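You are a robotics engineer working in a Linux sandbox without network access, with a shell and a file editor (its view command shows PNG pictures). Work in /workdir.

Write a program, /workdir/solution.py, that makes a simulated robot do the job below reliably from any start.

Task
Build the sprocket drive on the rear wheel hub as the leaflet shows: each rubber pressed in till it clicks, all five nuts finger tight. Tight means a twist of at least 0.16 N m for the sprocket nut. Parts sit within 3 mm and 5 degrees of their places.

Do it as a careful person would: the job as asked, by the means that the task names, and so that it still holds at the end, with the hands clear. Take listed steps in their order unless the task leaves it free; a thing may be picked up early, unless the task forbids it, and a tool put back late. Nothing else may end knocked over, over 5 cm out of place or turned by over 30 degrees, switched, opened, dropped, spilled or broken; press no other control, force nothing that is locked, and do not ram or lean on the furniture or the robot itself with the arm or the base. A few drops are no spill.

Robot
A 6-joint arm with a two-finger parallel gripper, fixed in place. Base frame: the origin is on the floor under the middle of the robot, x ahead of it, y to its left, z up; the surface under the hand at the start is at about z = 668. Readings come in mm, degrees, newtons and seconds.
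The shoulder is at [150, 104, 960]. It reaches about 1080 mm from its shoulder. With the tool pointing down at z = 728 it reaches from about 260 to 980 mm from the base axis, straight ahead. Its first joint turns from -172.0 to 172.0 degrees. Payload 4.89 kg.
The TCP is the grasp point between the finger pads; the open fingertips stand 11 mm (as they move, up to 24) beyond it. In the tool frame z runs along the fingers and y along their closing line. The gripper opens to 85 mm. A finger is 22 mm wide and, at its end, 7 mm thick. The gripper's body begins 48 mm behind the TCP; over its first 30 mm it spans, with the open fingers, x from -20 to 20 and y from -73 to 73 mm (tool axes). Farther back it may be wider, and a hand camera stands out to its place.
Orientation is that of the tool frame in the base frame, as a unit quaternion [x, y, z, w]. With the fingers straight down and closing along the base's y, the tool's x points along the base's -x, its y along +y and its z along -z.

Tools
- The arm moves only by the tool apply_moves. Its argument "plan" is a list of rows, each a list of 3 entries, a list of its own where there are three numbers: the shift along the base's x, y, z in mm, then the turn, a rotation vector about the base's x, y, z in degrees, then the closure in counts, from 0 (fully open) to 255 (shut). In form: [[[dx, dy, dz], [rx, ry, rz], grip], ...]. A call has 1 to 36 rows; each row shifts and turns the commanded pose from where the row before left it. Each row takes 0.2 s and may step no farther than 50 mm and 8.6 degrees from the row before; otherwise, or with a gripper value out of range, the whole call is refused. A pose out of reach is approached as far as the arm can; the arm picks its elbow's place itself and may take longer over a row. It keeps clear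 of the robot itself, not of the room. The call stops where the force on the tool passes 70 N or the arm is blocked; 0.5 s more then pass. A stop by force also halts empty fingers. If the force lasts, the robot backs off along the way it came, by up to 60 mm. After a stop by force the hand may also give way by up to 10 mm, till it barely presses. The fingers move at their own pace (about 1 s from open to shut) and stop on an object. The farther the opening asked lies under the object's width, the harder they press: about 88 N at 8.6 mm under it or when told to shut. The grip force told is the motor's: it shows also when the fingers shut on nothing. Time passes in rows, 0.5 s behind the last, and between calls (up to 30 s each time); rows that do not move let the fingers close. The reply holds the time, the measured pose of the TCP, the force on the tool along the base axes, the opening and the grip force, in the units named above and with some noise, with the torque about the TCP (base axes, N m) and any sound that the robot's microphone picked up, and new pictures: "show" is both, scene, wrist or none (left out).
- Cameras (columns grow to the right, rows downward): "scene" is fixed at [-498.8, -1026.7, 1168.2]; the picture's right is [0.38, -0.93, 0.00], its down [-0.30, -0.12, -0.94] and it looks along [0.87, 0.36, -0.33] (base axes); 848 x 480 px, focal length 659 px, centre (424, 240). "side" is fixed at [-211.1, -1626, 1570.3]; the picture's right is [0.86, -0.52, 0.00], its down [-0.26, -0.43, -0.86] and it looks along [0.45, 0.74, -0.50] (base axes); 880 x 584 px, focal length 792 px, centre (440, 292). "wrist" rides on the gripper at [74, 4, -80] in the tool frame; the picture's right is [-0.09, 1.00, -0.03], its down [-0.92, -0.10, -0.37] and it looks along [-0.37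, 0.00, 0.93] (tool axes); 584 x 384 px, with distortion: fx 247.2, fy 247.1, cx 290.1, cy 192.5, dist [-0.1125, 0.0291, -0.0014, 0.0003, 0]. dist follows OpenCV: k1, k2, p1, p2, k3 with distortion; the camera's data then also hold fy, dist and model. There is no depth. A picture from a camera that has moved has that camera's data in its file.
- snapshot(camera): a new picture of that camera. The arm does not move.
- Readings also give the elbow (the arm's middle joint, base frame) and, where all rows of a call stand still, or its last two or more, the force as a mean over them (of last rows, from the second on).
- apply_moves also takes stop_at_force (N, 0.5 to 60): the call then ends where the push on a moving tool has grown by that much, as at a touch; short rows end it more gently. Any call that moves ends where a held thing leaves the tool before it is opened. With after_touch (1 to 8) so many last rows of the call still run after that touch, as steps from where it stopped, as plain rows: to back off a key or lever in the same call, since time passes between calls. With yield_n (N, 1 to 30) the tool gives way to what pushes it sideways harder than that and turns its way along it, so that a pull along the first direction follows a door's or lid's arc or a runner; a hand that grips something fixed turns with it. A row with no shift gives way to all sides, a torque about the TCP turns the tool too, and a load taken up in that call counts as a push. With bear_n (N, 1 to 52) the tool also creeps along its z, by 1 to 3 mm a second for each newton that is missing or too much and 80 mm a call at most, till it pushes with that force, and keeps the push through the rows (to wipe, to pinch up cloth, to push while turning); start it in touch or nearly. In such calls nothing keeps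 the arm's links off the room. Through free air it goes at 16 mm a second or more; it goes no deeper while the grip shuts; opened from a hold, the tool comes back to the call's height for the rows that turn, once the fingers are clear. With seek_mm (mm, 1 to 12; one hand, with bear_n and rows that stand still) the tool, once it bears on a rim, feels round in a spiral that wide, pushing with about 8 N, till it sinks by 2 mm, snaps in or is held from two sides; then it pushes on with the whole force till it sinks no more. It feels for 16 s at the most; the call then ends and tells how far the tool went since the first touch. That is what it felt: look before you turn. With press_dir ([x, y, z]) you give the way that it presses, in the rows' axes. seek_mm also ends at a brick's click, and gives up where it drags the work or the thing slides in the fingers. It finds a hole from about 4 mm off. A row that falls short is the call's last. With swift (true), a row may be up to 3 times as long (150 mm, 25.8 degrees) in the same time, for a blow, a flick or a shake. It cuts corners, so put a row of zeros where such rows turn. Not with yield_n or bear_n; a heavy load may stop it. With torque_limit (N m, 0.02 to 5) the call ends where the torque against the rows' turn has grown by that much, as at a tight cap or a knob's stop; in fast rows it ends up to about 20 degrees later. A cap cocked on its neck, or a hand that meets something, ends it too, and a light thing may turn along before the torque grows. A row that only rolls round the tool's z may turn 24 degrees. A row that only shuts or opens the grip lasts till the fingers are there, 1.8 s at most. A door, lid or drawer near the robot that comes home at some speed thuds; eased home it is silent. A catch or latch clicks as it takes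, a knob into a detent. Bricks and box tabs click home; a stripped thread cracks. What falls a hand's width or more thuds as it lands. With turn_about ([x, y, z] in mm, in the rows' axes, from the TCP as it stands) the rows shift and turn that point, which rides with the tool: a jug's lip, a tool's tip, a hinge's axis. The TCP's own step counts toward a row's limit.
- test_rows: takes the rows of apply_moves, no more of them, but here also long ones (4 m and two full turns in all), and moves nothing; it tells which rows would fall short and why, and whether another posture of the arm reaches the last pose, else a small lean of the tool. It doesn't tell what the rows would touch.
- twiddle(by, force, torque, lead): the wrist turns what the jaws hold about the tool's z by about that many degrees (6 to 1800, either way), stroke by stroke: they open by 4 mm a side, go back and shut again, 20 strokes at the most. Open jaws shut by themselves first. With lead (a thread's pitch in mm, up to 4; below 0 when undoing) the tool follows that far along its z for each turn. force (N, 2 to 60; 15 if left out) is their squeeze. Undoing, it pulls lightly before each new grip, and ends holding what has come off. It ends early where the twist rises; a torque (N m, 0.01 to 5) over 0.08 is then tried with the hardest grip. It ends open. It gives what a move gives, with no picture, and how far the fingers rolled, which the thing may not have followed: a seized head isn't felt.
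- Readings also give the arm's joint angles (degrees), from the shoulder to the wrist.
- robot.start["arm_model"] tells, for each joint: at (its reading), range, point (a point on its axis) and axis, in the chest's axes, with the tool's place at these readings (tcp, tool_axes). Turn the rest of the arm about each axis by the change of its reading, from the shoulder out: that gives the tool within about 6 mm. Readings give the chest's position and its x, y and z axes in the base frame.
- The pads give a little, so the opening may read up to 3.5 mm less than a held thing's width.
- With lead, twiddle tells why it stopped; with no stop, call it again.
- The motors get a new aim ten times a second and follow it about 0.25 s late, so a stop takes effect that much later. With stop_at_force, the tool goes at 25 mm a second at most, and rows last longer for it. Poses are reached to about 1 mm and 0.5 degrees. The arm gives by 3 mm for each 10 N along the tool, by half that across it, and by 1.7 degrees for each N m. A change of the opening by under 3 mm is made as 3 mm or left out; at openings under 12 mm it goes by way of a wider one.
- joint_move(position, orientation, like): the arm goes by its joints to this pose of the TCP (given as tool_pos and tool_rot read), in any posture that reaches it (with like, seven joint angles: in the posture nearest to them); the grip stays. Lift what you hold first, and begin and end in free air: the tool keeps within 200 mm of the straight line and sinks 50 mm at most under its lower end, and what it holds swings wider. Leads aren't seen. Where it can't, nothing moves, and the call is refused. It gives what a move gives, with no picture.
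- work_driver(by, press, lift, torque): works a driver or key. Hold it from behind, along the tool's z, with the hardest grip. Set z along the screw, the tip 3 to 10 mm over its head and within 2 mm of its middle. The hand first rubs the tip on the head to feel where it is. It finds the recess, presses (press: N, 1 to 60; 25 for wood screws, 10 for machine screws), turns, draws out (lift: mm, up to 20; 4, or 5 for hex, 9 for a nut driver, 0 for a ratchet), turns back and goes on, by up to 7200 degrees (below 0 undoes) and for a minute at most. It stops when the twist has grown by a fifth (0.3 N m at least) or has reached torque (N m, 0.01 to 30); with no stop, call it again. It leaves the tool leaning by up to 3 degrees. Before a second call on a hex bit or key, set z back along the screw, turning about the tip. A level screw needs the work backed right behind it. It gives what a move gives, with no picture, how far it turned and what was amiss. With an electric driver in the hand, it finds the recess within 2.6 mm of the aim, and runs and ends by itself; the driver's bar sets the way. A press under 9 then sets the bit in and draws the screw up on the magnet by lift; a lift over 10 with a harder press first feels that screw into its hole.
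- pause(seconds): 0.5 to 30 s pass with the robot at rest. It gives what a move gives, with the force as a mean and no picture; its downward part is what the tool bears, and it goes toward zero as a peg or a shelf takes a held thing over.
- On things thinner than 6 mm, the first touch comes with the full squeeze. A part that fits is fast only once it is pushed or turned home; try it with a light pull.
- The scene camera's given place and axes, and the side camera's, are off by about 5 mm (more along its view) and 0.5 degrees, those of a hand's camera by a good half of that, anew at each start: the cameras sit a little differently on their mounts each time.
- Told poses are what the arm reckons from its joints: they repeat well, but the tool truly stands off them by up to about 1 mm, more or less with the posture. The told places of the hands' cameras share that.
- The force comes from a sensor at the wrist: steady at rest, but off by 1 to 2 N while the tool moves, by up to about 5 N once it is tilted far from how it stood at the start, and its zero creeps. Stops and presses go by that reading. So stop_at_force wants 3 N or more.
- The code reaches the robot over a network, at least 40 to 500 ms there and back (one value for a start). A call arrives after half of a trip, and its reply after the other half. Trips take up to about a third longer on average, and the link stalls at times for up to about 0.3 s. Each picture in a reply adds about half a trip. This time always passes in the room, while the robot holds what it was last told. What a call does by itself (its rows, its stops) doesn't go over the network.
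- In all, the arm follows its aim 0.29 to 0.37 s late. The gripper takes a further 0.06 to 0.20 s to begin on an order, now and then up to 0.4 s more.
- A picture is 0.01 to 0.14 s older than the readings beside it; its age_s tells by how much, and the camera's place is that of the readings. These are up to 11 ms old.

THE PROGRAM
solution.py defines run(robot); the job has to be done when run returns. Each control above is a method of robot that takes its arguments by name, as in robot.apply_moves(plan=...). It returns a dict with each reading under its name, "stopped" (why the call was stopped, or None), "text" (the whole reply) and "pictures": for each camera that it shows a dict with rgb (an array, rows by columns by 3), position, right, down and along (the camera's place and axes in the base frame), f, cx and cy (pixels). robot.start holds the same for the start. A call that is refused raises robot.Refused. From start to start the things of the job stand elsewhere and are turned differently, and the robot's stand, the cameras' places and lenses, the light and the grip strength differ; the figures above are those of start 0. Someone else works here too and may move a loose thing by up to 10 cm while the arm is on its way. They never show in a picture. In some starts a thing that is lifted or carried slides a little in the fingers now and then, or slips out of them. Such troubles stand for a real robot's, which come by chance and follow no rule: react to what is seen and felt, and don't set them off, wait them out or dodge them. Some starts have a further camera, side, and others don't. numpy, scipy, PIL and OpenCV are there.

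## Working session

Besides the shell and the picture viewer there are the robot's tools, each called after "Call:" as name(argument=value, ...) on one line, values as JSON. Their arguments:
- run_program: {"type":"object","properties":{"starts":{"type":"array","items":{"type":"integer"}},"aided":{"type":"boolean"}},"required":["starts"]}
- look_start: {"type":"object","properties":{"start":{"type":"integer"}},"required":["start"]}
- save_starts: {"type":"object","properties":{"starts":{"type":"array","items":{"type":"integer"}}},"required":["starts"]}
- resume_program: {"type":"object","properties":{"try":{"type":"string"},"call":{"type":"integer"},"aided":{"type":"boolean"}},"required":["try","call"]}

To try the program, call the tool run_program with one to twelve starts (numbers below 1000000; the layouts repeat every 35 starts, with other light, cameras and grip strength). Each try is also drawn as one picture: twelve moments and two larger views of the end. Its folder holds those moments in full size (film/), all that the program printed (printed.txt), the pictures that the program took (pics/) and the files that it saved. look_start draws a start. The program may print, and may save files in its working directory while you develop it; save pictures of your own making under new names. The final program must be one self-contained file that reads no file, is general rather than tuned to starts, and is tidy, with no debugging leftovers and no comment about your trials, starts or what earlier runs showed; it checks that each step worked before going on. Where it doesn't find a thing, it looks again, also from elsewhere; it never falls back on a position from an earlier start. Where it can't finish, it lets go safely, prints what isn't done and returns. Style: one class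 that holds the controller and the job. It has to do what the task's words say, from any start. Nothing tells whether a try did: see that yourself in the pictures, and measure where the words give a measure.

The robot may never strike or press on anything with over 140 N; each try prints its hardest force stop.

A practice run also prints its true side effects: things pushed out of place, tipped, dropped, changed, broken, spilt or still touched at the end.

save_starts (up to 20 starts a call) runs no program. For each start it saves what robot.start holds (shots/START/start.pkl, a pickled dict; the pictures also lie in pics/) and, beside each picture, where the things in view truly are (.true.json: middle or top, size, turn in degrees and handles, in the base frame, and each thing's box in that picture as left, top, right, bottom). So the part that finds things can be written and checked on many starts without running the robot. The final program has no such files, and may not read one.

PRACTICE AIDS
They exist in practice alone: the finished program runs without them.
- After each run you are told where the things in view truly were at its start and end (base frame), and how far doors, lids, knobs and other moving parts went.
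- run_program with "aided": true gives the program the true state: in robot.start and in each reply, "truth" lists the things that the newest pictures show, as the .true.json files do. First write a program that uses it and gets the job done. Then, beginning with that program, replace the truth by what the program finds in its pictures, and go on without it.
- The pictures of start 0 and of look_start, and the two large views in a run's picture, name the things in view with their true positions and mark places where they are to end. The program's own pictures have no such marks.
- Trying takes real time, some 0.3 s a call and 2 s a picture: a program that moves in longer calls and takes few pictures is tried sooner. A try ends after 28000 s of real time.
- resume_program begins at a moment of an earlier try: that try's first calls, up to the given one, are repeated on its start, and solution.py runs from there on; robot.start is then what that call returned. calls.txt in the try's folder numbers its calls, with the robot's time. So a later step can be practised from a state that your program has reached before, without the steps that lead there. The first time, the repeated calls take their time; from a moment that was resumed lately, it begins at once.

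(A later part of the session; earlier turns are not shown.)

View /workdir/tmp/m.png

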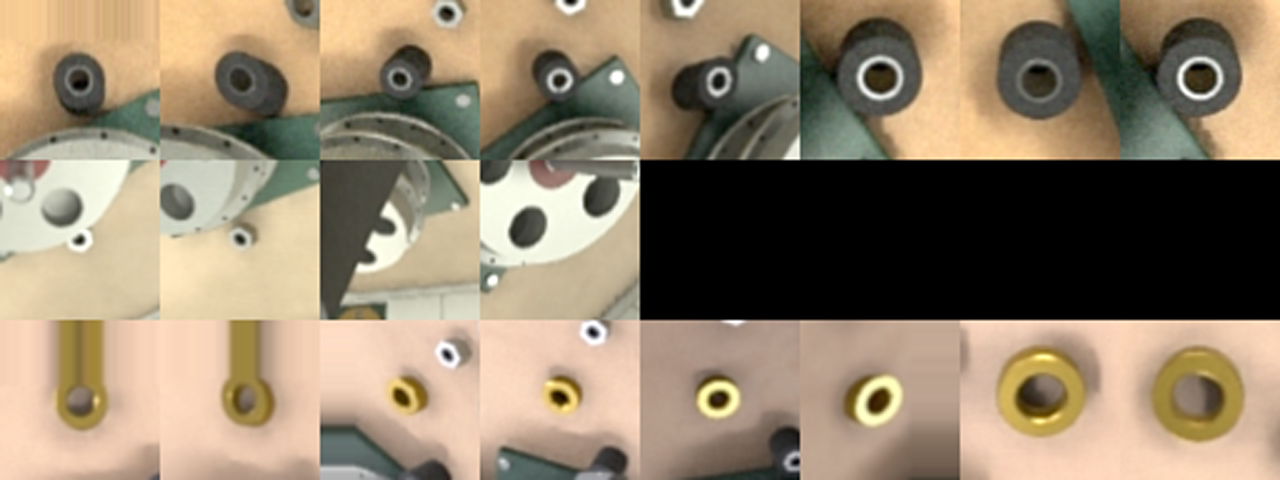

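```bash
cd /workdir && wc -l src/*.py && cat src/a_head.py src/b_vision.py
```

```text
  183 src/a_head.py
  131 src/b_vision.py
  110 src/c_fit.py
  115 src/d_parts.py
  177 src/e_motion.py
  195 src/f_find.py
  142 src/g_grasp.py
  153 src/h_job.py
   54 src/z_dev.py
 1260 total
"""Builds the sprocket drive on the rear wheel hub, in the leaflet's order.

Sleeve, five cush rubbers, carrier, sprocket, five nuts, spacer. All things are
found with the wrist camera, which is first calibrated on the hub itself.
Lengths are in mm, angles in degrees, forces in N and torques in N m.
A pose of the hand is (x, y, z, yaw, tilt); the tilt is about its closing line.
"""
from itertools import product
from types import SimpleNamespace as Record

import cv2
import numpy as np
from scipy.ndimage import maximum_filter
from scipy.optimize import least_squares
from scipy.spatial.transform import Rotation

# The kit's proportions. Radii scale with its measured width, heights with its measured height.
HUB = Record(face=68.0, radius=64.0, seal=18.65, pocket=13.15, pitch=43.0, flange=73.0)
AXLE = Record(radius=8.0, tip=5.5, height=58.2)
STUDS = Record(pitch=53.0, tip=4.0, hole=5.3, height=36.0, lead=1.5)
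# width: between the pads; grip: fingertips over the underside; seat: top over the hub's face.
PARTS = {
    "sleeve": Record(radius=13.5, bore=8.45, height=10.0, width=27.0, grip=1.5, seat=10.0),
    "rubber": Record(radius=12.7, bore=5.6, height=24.0, width=25.0, grip=12.0, seat=8.0,
                     bush=6.8),
    "carrier": Record(radius=65.8, bore=8.4, height=51.0, width=39.2, grip=33.0, seat=40.0,
                      pins=20.0, disc=28.0, studs=46.0),
    "sprocket": Record(radius=71.5, bore=38.7, height=7.0, width=33.8, grip=-1.0, seat=24.8,
                       rest=13.7),
    "nut": Record(radius=8.5, bore=5.2, height=11.0, width=17.0, grip=2.0, seat=36.0),
    "spacer": Record(radius=12.0, bore=8.45, height=14.0, width=24.0, grip=2.0, seat=54.0),
}
LARGE = ("carrier", "sprocket")
TIGHT = 0.35

# The robot.
ARM = Record(root=np.array([60.0, 0.0, 960.0]), offset=134.0, wrist=100.0, hand=242.0,
             straight=817.0, longest=808.0, shortest=170.0, roll=168.0)
OPEN = 85.0
HOVER = 10.0
WIDTHS = [0.0, 8.8, 18.4, 35.2, 52.5, 68.5, OPEN]
COUNTS = [255, 230, 200, 150, 100, 50, 0]

# The map of the bench: its cells, and the gaps kept round things with the cost of not keeping them.
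CELL = 2.0
GAPS = {2: 400.0, 4: 60.0, 8: 20.0, 16: 5.0}

UP = np.array([0.0, 0.0, 1.0])
STILL = (np.zeros(3), np.zeros(3))


# ---------------------------------------------------------------- geometry

def heading(angle):
    """Level unit vector(s) at this angle from the base's x."""
    a = np.radians(angle)
    return np.stack([np.cos(a), np.sin(a), np.zeros_like(a)], -1)


def bearing(vector):
    return np.degrees(np.arctan2(vector[1], vector[0]))


def wrap(angle, period=360.0):
    return (angle + period / 2) % period - period / 2


def unit(vectors):
    return vectors / np.maximum(np.linalg.norm(vectors, axis=-1, keepdims=True), 1e-9)


def apart(a, b):
    """Distance as seen from above."""
    return np.linalg.norm(np.asarray(a)[..., :2] - np.asarray(b)[..., :2], axis=-1)


def at_height(point, z):
    return np.array([point[0], point[1], z], float)


def raised(pose, by):
    return np.r_[pose[:3] + by * UP, pose[3:]]


def five(centre, radius, angle):
    """The five places of a bolt circle."""
    return centre + radius * heading(angle + 72.0 * np.arange(5))


def turn(vector):
    return cv2.Rodrigues(np.radians(np.asarray(vector, float)))[0]


def attitude(yaw, tilt=0.0):
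    """Tool axes: fingers down and turned by yaw, then their tips swung away from the camera."""
    return turn(yaw * UP) @ turn([0.0, -tilt, 0.0]) @ np.diag([-1.0, 1.0, -1.0])


# ---------------------------------------------------------------- the robot's shape

def posture(pose):
    """The arm at a pose: its stretch, its first and last joint's angle, and its wrist's links."""
    axes = attitude(*pose[3:])
    wrist = pose[:3] - ARM.hand * axes[:, 2]
    aside = np.degrees(np.arcsin(min(1.0, ARM.offset / apart(wrist, ARM.root))))
    swing = bearing(wrist - ARM.root) - aside
    across = heading(swing + 90.0)
    outward = unit(np.cross(axes[:, 2], across))
    bend = wrist - ARM.wrist * outward
    forearm = bend - ARM.offset * across
    stretch = np.linalg.norm(forearm - ARM.root)
    elbow = (forearm + ARM.root + UP * np.sqrt(max(ARM.straight ** 2 - stretch ** 2, 0.0))) / 2
    return Record(stretch=stretch, swing=swing,
                  roll=np.degrees(np.arctan2(axes[:, 1] @ outward, -axes[:, 0] @ outward)),
                  links=[(wrist, bend - 25 * outward), (bend, forearm - 25 * across), (forearm, elbow)])


def facing(position, roll=0.0):
    """The upright pose at this position that has the last joint at roll."""
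    return np.r_[position, posture(np.r_[position, 0.0, 0.0]).swing - roll, 0.0]


def in_reach(pose):
    arm = posture(pose)
    return (ARM.shortest < arm.stretch < ARM.longest
            and abs(arm.roll) < ARM.roll and abs(arm.swing - pose[3]) < 180)


def drawn_in(pose):
    """The pose, shifted towards the robot as far as its reach demands."""
    pose = np.array(pose, float)
    while posture(pose).stretch > ARM.longest and apart(pose, ARM.root) > 300:
        pose[:3] -= 5.0 * heading(bearing(pose[:3] - ARM.root))
    return pose


def tip_length(opening):
    """How far the fingertips stand beyond the TCP; they swing on an arc."""
    return np.sqrt(57.0 ** 2 - (opening / 2 - 6.5) ** 2) - 33.1


def pinch_pose(low, depth, yaw, tilt, width):
    """The pose that has the fingers' lowest corners level with the point low, and their pads
    centred over it at depth above that."""
    axes, slant = attitude(yaw, tilt), np.radians(max(abs(tilt), 0.01))
    chord = min(depth / np.tan(slant), 22 / np.cos(slant) - depth * np.tan(slant))
    side = np.copysign(1.0, tilt)
    corner = low - side * heading(yaw) * (chord - depth * np.tan(slant)) / 2
    return np.r_[corner - 11 * side * axes[:, 0] - tip_length(width) * axes[:, 2], yaw, tilt]


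def hand_blocks(opening):
    """The fingers, their links and the palm, each as the eight corners of a block (tool frame)."""
    def section(z, half_x, y0, y1):
        return [(x, y, z) for x in (-half_x, half_x) for y in (y0, y1)]

    tip, pad = tip_length(opening), opening / 2
    blocks = [section(-48, 20, -40, 40) + section(-78, 30, -40, 40)]
    for s in (-1, 1):
        blocks.append(section(tip, 11, s * pad, s * (pad + 7))
                      + section(tip - 38, 11, s * pad, s * (pad + 14)))
        blocks.append(section(tip - 38, 17, s * pad, s * (pad + 28))
                      + section(-70, 20, s * 5, s * (64 + 0.22 * pad)))
    return np.array(blocks, float)


def hand_points(opening):
    """Points all over the fingers, the gripper's body and the camera (tool frame)."""
    camera = list(product((45, 102), (-24, 32), (-115, -68)))
    shares = [(1 - s, s) for s in np.linspace(0, 1, 4)]
    blend = np.array([np.einsum("i,j,k", *mix).ravel() for mix in product(shares, repeat=3)])
    body = [40 * heading(np.arange(0, 360, 30)) + z * UP for z in range(-78, -290, -20)]
    return np.vstack([blend @ block for block in [*hand_blocks(opening), camera]] + body)


def arm_points(pose):
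    """Points on the underside of the wrist and the forearm."""
    around = heading(np.arange(0, 360, 60))
    shell = 48 * np.vstack([around, unit(around - UP), -UP])
    lines = np.vstack([np.linspace(a, b, 10) for a, b in posture(pose).links])
    return (lines[:, None] + shell).reshape(-1, 3)


# ---------------------------------------------------------------- pictures

def aim_view(view, mount):
    """Sets a view's true pose from its told pose and the camera's error on its bracket."""
    view.position = view.told_position + view.tool_axes @ mount[:3]
    view.axes = turn(mount[3:]).T @ view.told_axes


def project(view, points):
    """Pixel positions of points; far outside the picture for those out of the lens's field."""
    q = (points - view.position) @ view.axes.T
    depth = np.maximum(q[..., 2], 0.4 * np.hypot(q[..., 0], q[..., 1]) + 1e-6)
    x, y = q[..., 0] / depth, q[..., 1] / depth
    k1, k2, p1, p2, k3 = view.dist
    r = x * x + y * y
    gain = 1 + r * (k1 + r * (k2 + r * k3))
    bent = np.stack([x * gain + 2 * p1 * x * y + p2 * (r + 2 * x * x),
                     y * gain + 2 * p2 * x * y + p1 * (r + 2 * y * y)], -1)
    return bent * view.focal + view.middle


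def make_view(picture, mount, position, axes, opening):
    """A wrist picture with its camera model and a mask of what the hand leaves visible."""
    view = Record(
        rgb=picture["rgb"].astype(np.float32),
        tool_axes=axes,
        told_position=np.array(picture["position"], float),
        told_axes=Rotation.from_matrix([picture[k] for k in ("right", "down", "along")]).as_matrix(),
        focal=np.array([picture["f"], picture.get("fy", picture["f"])]),
        middle=np.array([picture["cx"], picture["cy"]]),
        dist=picture.get("dist", [0.0] * 5))
    view.tone = np.sqrt(view.rgb / np.median(view.rgb[:200]) + 0.05)
    view.edges = edge_directions(view.tone, 0.6)
    aim_view(view, mount)
    clear = np.ones(view.rgb.shape[:2], np.uint8)
    for block in hand_blocks(opening):
        corners = project(view, position + block @ axes.T)
        cv2.fillConvexPoly(clear, cv2.convexHull(corners.astype(np.int32)), 0)
    view.clear = cv2.erode(clear, np.ones((9, 9)), borderValue=0).astype(np.float32)
    return view


def sample(image, pixels, method=cv2.INTER_LINEAR):
    """The image's values at a list or a grid of pixel positions."""
    grid = pixels.astype(np.float32).reshape(len(pixels), -1, 2)
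    return cv2.remap(image, grid, None, method).reshape(pixels.shape[:-1] + image.shape[2:])


def level_grid(centre, half, step):
    """A square of points on the level plane through centre; columns run along x."""
    ticks = step * np.arange(-round(half / step), round(half / step) + 1)
    x, y = np.meshgrid(ticks, ticks)
    return centre + np.dstack([x, y, np.zeros_like(x)])


def edge_directions(tone, blur):
    """Cosine and sine of twice the angle of each pixel's gradient; weak edges fade."""
    tone = cv2.GaussianBlur(tone, (0, 0), blur)
    gx, gy = (cv2.Sobel(tone, -1, dx, 1 - dx, scale=0.125) for dx in (1, 0))
    xx, yy, xy = (gx * gx).sum(2), (gy * gy).sum(2), (gx * gy).sum(2)
    return np.array([xx - yy, 2 * xy]) / (xx + yy + np.float32(0.025 ** 2))


def edge_field(view, grid):
    """A view's edge directions on a level grid."""
    pixels = project(view, grid)
    clear = cv2.erode(sample(view.clear, pixels), np.ones((3, 3)))
    return edge_directions(sample(view.tone, pixels), 0.8) * clear


def along_edges(field, cells, tangents):
    """For each cell, how well (-1 to 1) an edge there runs along the tangent."""
    twice = 2 * np.arctan2(tangents[..., 1], tangents[..., 0])
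    return -sample(field[0], cells) * np.cos(twice) - sample(field[1], cells) * np.sin(twice)


def ring_map(field, radius):
    """How well (-1 to 1) a circle of so many cells, centred on each cell, lies along edges."""
    size = int(radius + 2)
    y, x = np.mgrid[-size:size + 1, -size:size + 1]
    band = np.maximum(0.0, 1 - abs(np.hypot(x, y) - radius))
    twice = 2 * np.arctan2(y, x)
    return sum(cv2.filter2D(part, -1, (band * wave(twice) / band.sum()).astype(np.float32),
                            borderType=cv2.BORDER_CONSTANT)
               for part, wave in zip(field, (np.cos, np.sin)))


def peaks(score, spacing, count):
    """Rows and columns of the highest local maxima."""
    rows, cols = np.nonzero((score == maximum_filter(score, spacing)) & (score > 0))
    best = np.argsort(-score[rows, cols])[:count]
    return rows[best], cols[best]


def best_wheel(grid, centre_map, hole_map, pitch):
    """The best (score, centre, angle) of a round thing with five holes or studs on a circle."""
    step = grid[0, 1, 0] - grid[0, 0, 0]
    angles = np.arange(0.0, 72.0, 1.5)
    offsets = np.array([five(0.0, pitch / step, a)[:, :2] for a in angles])
    best = (-1.0, grid[0, 0], 0.0)
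    for row, col in zip(*peaks(centre_map, 5, 40)):
        holes = sample(hole_map, offsets + (col, row)).mean(1)
        score = 0.4 * centre_map[row, col] + 0.6 * holes.max()
        if score > best[0]:
            best = (score, grid[row, col], angles[holes.argmax()])
    return best


def spot_hub(view, centre, half, sizes):
    """Searches a level square for the hub's face: (score, centre, angle, apparent size)."""
    step = (view.position[2] - centre[2]) / view.focal[0]
    grid = level_grid(centre, half, step)
    field = edge_field(view, grid)
    found = []
    for size in sizes:
        rim, seal, pocket = (ring_map(field, r * size / step)
                             for r in (HUB.radius, HUB.seal, HUB.pocket))
        found.append(best_wheel(grid, (rim + seal) / 2, pocket, HUB.pitch * size) + (size,))
    return max(found, key=lambda f: f[0])


def crossing(sights):
    """The point nearest to several lines of sight, each given by two points."""
    matrix, vector = np.zeros((3, 3)), np.zeros(3)
    for eye, point in sights:
        across = np.eye(3) - np.outer(unit(point - eye), unit(point - eye))
        matrix += across
        vector += across @ eye
    return np.linalg.solve(matrix, vector)
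```

```bash
cd /workdir && cat src/c_fit.py src/d_parts.py
```

```text
# ---------------------------------------------------------------- outlines
# An outline is an array of rows: point, tangent, and +1 or -1 where its outside is
# known to be the brighter or the darker side. A solid is (x, y, foot, top, radius).

def circle(centre, radius, outside=0, count=36):
    angles = np.arange(count) * 360.0 / count
    return np.c_[centre + radius * heading(angles), heading(angles + 90), np.full(count, outside)]


def hexagon(centre, flat, angle):
    normals = np.repeat(angle + 60.0 * np.arange(6), 7)
    along = np.tile(np.linspace(-0.42, 0.42, 7), 6)[:, None]
    tangents = heading(normals + 90)
    return np.c_[centre + flat * (heading(normals) + along * tangents), tangents, np.zeros(42)]


def hidden(points, eye, solids):
    """Which points lie behind one of the upright cylinders, seen from eye."""
    slope = (eye - points)[:, :2] / np.maximum(eye[2] - points[:, 2:], 1.0)
    behind = np.zeros(len(points), bool)
    for x, y, foot, top, radius in solids:
        offset = (x, y) - points[:, :2]
        rise = (offset * slope).sum(1) / ((slope ** 2).sum(1) + 1e-9)
        rise = np.clip(rise, np.maximum(foot - points[:, 2], 0), np.maximum(top - points[:, 2], 0))
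        near = np.linalg.norm(offset - slope * rise[:, None], axis=1) < radius
        behind |= near & (points[:, 2] < top - 1.0)
    return behind


def trace(view, outline, solids):
    """An outline in a picture: its pixels, its directions there, and which of them are in sight."""
    pixels = project(view, outline[:, :3])
    along = unit(project(view, outline[:, :3] + 0.1 * outline[:, 3:6]) - pixels)
    visible = (sample(view.clear, pixels) > 0.99) & ~hidden(outline[:, :3], view.position, solids)
    return pixels, along, visible


def agreement(views, outline, solids=()):
    """For each point of an outline that a view has in sight, how well it runs along an edge."""
    scores = [np.zeros(1)]
    for view in views:
        pixels, along, visible = trace(view, outline, solids)
        scores.append(along_edges(view.edges, pixels, along)[visible])
    return np.concatenate(scores)


def find_edges(view, outline, solids, reach):
    """For each visible point of an outline, the strongest edge within reach pixels across it."""
    pixels, along, visible = trace(view, outline, solids)
    normal = np.c_[-along[:, 1], along[:, 0]]
    ticks = 0.25 * np.arange(-round(4 * reach) - 3, round(4 * reach) + 4)
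    line = pixels[:, None] + normal[:, None] * ticks[:, None]
    profile = np.mean([sample(view.tone, line + k * along[:, None], cv2.INTER_CUBIC)
                       for k in (-0.8, 0.0, 0.8)], 0)
    step, ticks = profile[:, 6:] - profile[:, :-6], ticks[3:-3]
    strength = np.linalg.norm(step, axis=2) * (step.sum(2) * outline[:, 6:] >= 0)
    best = np.clip((strength * np.exp(-0.5 * (ticks / reach) ** 2)).argmax(1), 1, len(ticks) - 2)
    before, peak, after = (strength[np.arange(len(best)), best + k] for k in (-1, 0, 1))
    between = np.clip(0.5 * (before - after) / np.minimum(before - 2 * peak + after, -1e-9), -1, 1)
    return Record(pixels=pixels + normal * (ticks[best] + 0.25 * between)[:, None],
                  normal=normal, visible=visible, found=visible & (peak > 0.04))


def fit(shape, guess, slack, views, reaches=(3.0, 2.0, 1.5), calibrate=False):
    """Fits shape(values) -> (outline, solids) to the edges in the views.

    slack is how far each value may be expected to lie from its guess. With calibrate, the last
    six values are the camera's error on its bracket. Returns the values and the share of the
    visible outline that lies on an edge.
    """
    def misses(values):
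        points = shape(values)[0][:, :3]
        if calibrate:
            for view in views:
                aim_view(view, values[-6:])
        return np.concatenate([((project(v, points) - e.pixels) * e.normal).sum(1)[e.found]
                               for v, e in zip(views, edges)])

    guess, slack = np.array(guess, float), np.array(slack, float)
    change = np.zeros(len(guess))
    for reach in reaches:
        outline, solids = shape(guess + slack * change)
        edges = [find_edges(view, outline, solids, reach) for view in views]
        change = least_squares(lambda c: np.r_[misses(guess + slack * c), np.repeat(0.1 * c, 9)],
                               change, loss="cauchy", f_scale=reach / 5, max_nfev=15).x
        close = abs(misses(guess + slack * change)) < 0.5
    visible = max(sum(e.visible.sum() for e in edges), 0.25 * len(outline))
    return guess + slack * change, close.sum() / visible


def hub_shape(values):
    """values: centre of the face, angle of a pocket, scale of width, scale of height."""
    centre, angle, wide, tall = values[:3], values[3], values[4], values[5]
    tip = centre + UP * AXLE.height * tall
    rings = [circle(p, HUB.pocket * wide) for p in five(centre, HUB.pitch * wide, angle)]
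    rings += [circle(centre, HUB.radius * wide), circle(centre, HUB.seal * wide),
              circle(tip, AXLE.tip * wide)]
    return np.vstack(rings), [(*centre, tip[2], (AXLE.radius + 1) * wide)]


def axle_scale(views, face, wide):
    """The kit's scale of height: the one that puts the axle's end on edges in all views."""
    def on_edges(tall):
        grid = level_grid(face + UP * AXLE.height * tall, 12.0, 0.5)
        maps = [ring_map(edge_field(view, grid), AXLE.tip * wide / 0.5) for view in views]
        return np.mean(maps, 0)[len(grid) // 2, len(grid) // 2]

    return max(np.arange(0.7, 1.45, 0.005), key=on_edges)


# ---------------------------------------------------------------- the bench and the parts in pictures

def tint(rgb):
    """Colour without brightness: the logarithms of red and of blue over green."""
    rgb = np.log(np.asarray(rgb) + 3.0)
    return rgb[..., [0, 2]] - rgb[..., [1]]


def colour_at(views, points):
    """The median colour of those points that are in sight."""
    pixels = [project(view, points) for view in views]
    colours = np.vstack([sample(v.rgb, p)[sample(v.clear, p) > 0.99] for v, p in zip(views, pixels)])
    return np.median(colours, 0) if len(colours) else np.zeros(3)


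def disc(radius):
    """A round brush for the map."""
    return cv2.getStructuringElement(cv2.MORPH_ELLIPSE, (2 * round(radius / CELL) + 1,) * 2)


def bare_bench(view, grid, bench_tint, white):
    """Which cells of a grid on the bench are in sight, and which of them show bare bench."""
    pixels = project(view, grid)
    seen = sample(view.clear, pixels) > 0.99
    rgb = cv2.GaussianBlur(sample(view.rgb, pixels), (0, 0), 0.7)
    slope = np.hypot(*(cv2.Sobel(np.log(rgb.mean(2) + 10), -1, dx, 1 - dx, scale=0.125)
                       for dx in (0, 1)))
    off_colour = np.linalg.norm(tint(cv2.blur(rgb, (3, 3))) - bench_tint, axis=2)
    alike = off_colour < 0.03 + 0.3 * np.linalg.norm(bench_tint - white)
    plain = cv2.medianBlur((seen & alike & (slope < 0.08)).astype(np.uint8), 3)
    plain = cv2.morphologyEx(plain, cv2.MORPH_OPEN, np.ones((3, 3)))
    _, patch, stats, _ = cv2.connectedComponentsWithStats(plain, connectivity=4)
    plain &= (stats[:, cv2.CC_STAT_AREA] > 400)[patch]
    return seen, seen & (cv2.dilate(plain, disc(CELL)) > 0)


def tall_things(grid, bare, known):
    """A safe guess at the height of the large things on the map that are not among the known ones.

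    Seen from the robot, they are taken to rise a little more steeply than a standing leaflet.
    """
    def polar(cells, size, way=0):
        root = tuple((ARM.root - grid[0, 0])[:2] / CELL)
        return cv2.warpPolar(cells.astype(np.float32), size, root, 900, cv2.WARP_FILL_OUTLIERS + way)

    other = (~bare & ~known).astype(np.uint8)
    large = cv2.dilate(cv2.morphologyEx(other, cv2.MORPH_OPEN, disc(32)), disc(16)) & other
    open_bench = cv2.findNonZero(cv2.morphologyEx(bare.astype(np.uint8), cv2.MORPH_OPEN, disc(20)))
    if open_bench is None:
        raise RuntimeError("the bench was not made out")
    bench = cv2.fillConvexPoly(np.zeros_like(other), cv2.convexHull(open_bench), 1)
    rays = polar(large, (900, 2880)) * (polar(bench, (900, 2880)).cumsum(1) > 0)
    passed = rays.cumsum(1)
    depth = passed - np.maximum.accumulate(passed * (rays == 0), 1)
    return np.minimum(2.5 * CELL * polar(depth, bare.shape, cv2.WARP_INVERSE_MAP), 330.0)


def part_outline(kind, values, wide, tall):
    """Outline and solids of a part. values: centre of its top, its angle, its lean about x and y."""
    size, origin = PARTS[kind], np.zeros(3)
    rings, solids = [circle(origin, size.bore * wide, int(kind != "sprocket"))], []
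    if kind == "carrier":
        plate, tips = (UP * (z - size.height) * tall for z in (size.disc, size.studs))
        rings += [circle(p, STUDS.tip * wide, count=20) for p in five(tips, STUDS.pitch * wide, values[3])]
        rings += [circle(plate, size.radius * wide), circle(origin, size.width / 2 * wide)]
        solids = [(*(values[:3] + plate), values[2], size.width / 2 * wide)]
    elif kind == "sprocket":
        rings += [circle(p, STUDS.hole * wide, count=20) for p in five(origin, STUDS.pitch * wide, values[3])]
    elif kind == "nut":
        rings.append(hexagon(origin, size.radius * wide, values[3]))
    elif kind == "rubber":
        rings += [circle(origin, size.bush * wide, -1), circle(origin, size.radius * wide)]
    else:
        rings.append(circle(origin, size.radius * wide))
    outline, lean = np.vstack(rings), turn([values[4], values[5], 0.0]).T
    return np.c_[outline[:, :3] @ lean + values[:3], outline[:, 3:6] @ lean, outline[:, 6]], solids


def has_colour(kind, colour, white):
    """Whether a top face's colour suits the kind: red, golden or colourless."""
    red, blue = tint(colour) - white
    if kind == "spacer":
        return red > 0.6
    if kind in ("sleeve", "sprocket"):
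        return red < 0.6 and blue < -0.5
    return red < 0.35 and blue > -0.4


def spot_parts(view, kind, centre, half, wide, tall):
    """Rough (score, top, angle) of upright parts of a kind whose tops lie level with centre."""
    size = PARTS[kind]
    step = (view.position[2] - centre[2]) / view.focal[0]
    step = step if kind in LARGE else min(step, 1.0)
    grid = level_grid(centre, half + size.radius * wide, step)
    field = edge_field(view, grid)

    def rings(radius, below=0.0):
        level = edge_field(view, grid - UP * below * tall) if below else field
        return ring_map(level, radius * wide / step)

    if kind == "sprocket":
        return [best_wheel(grid, rings(size.bore), rings(STUDS.hole), STUDS.pitch * wide)]
    if kind == "carrier":
        body = (rings(size.radius, size.height - size.disc) + rings(size.bore)) / 2
        return [best_wheel(grid, body, rings(STUDS.tip, size.height - size.studs), STUDS.pitch * wide)]
    score = 0.6 * rings(size.bore) + 0.4 * rings(size.radius + 0.4 * (kind == "nut"))
    angles = np.arange(0.0, 60.0, 4.0)
    sides = np.array([hexagon(np.zeros(3), size.radius * wide / step, a) for a in angles])
    found = []
    for row, col in zip(*peaks(score, int(15 / step), 25)):
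        match = along_edges(field, sides[..., :2] + (col, row), sides[..., 3:5])
        found.append((score[row, col], grid[row, col], angles[match.sum(1).argmax()]))
    return found
```

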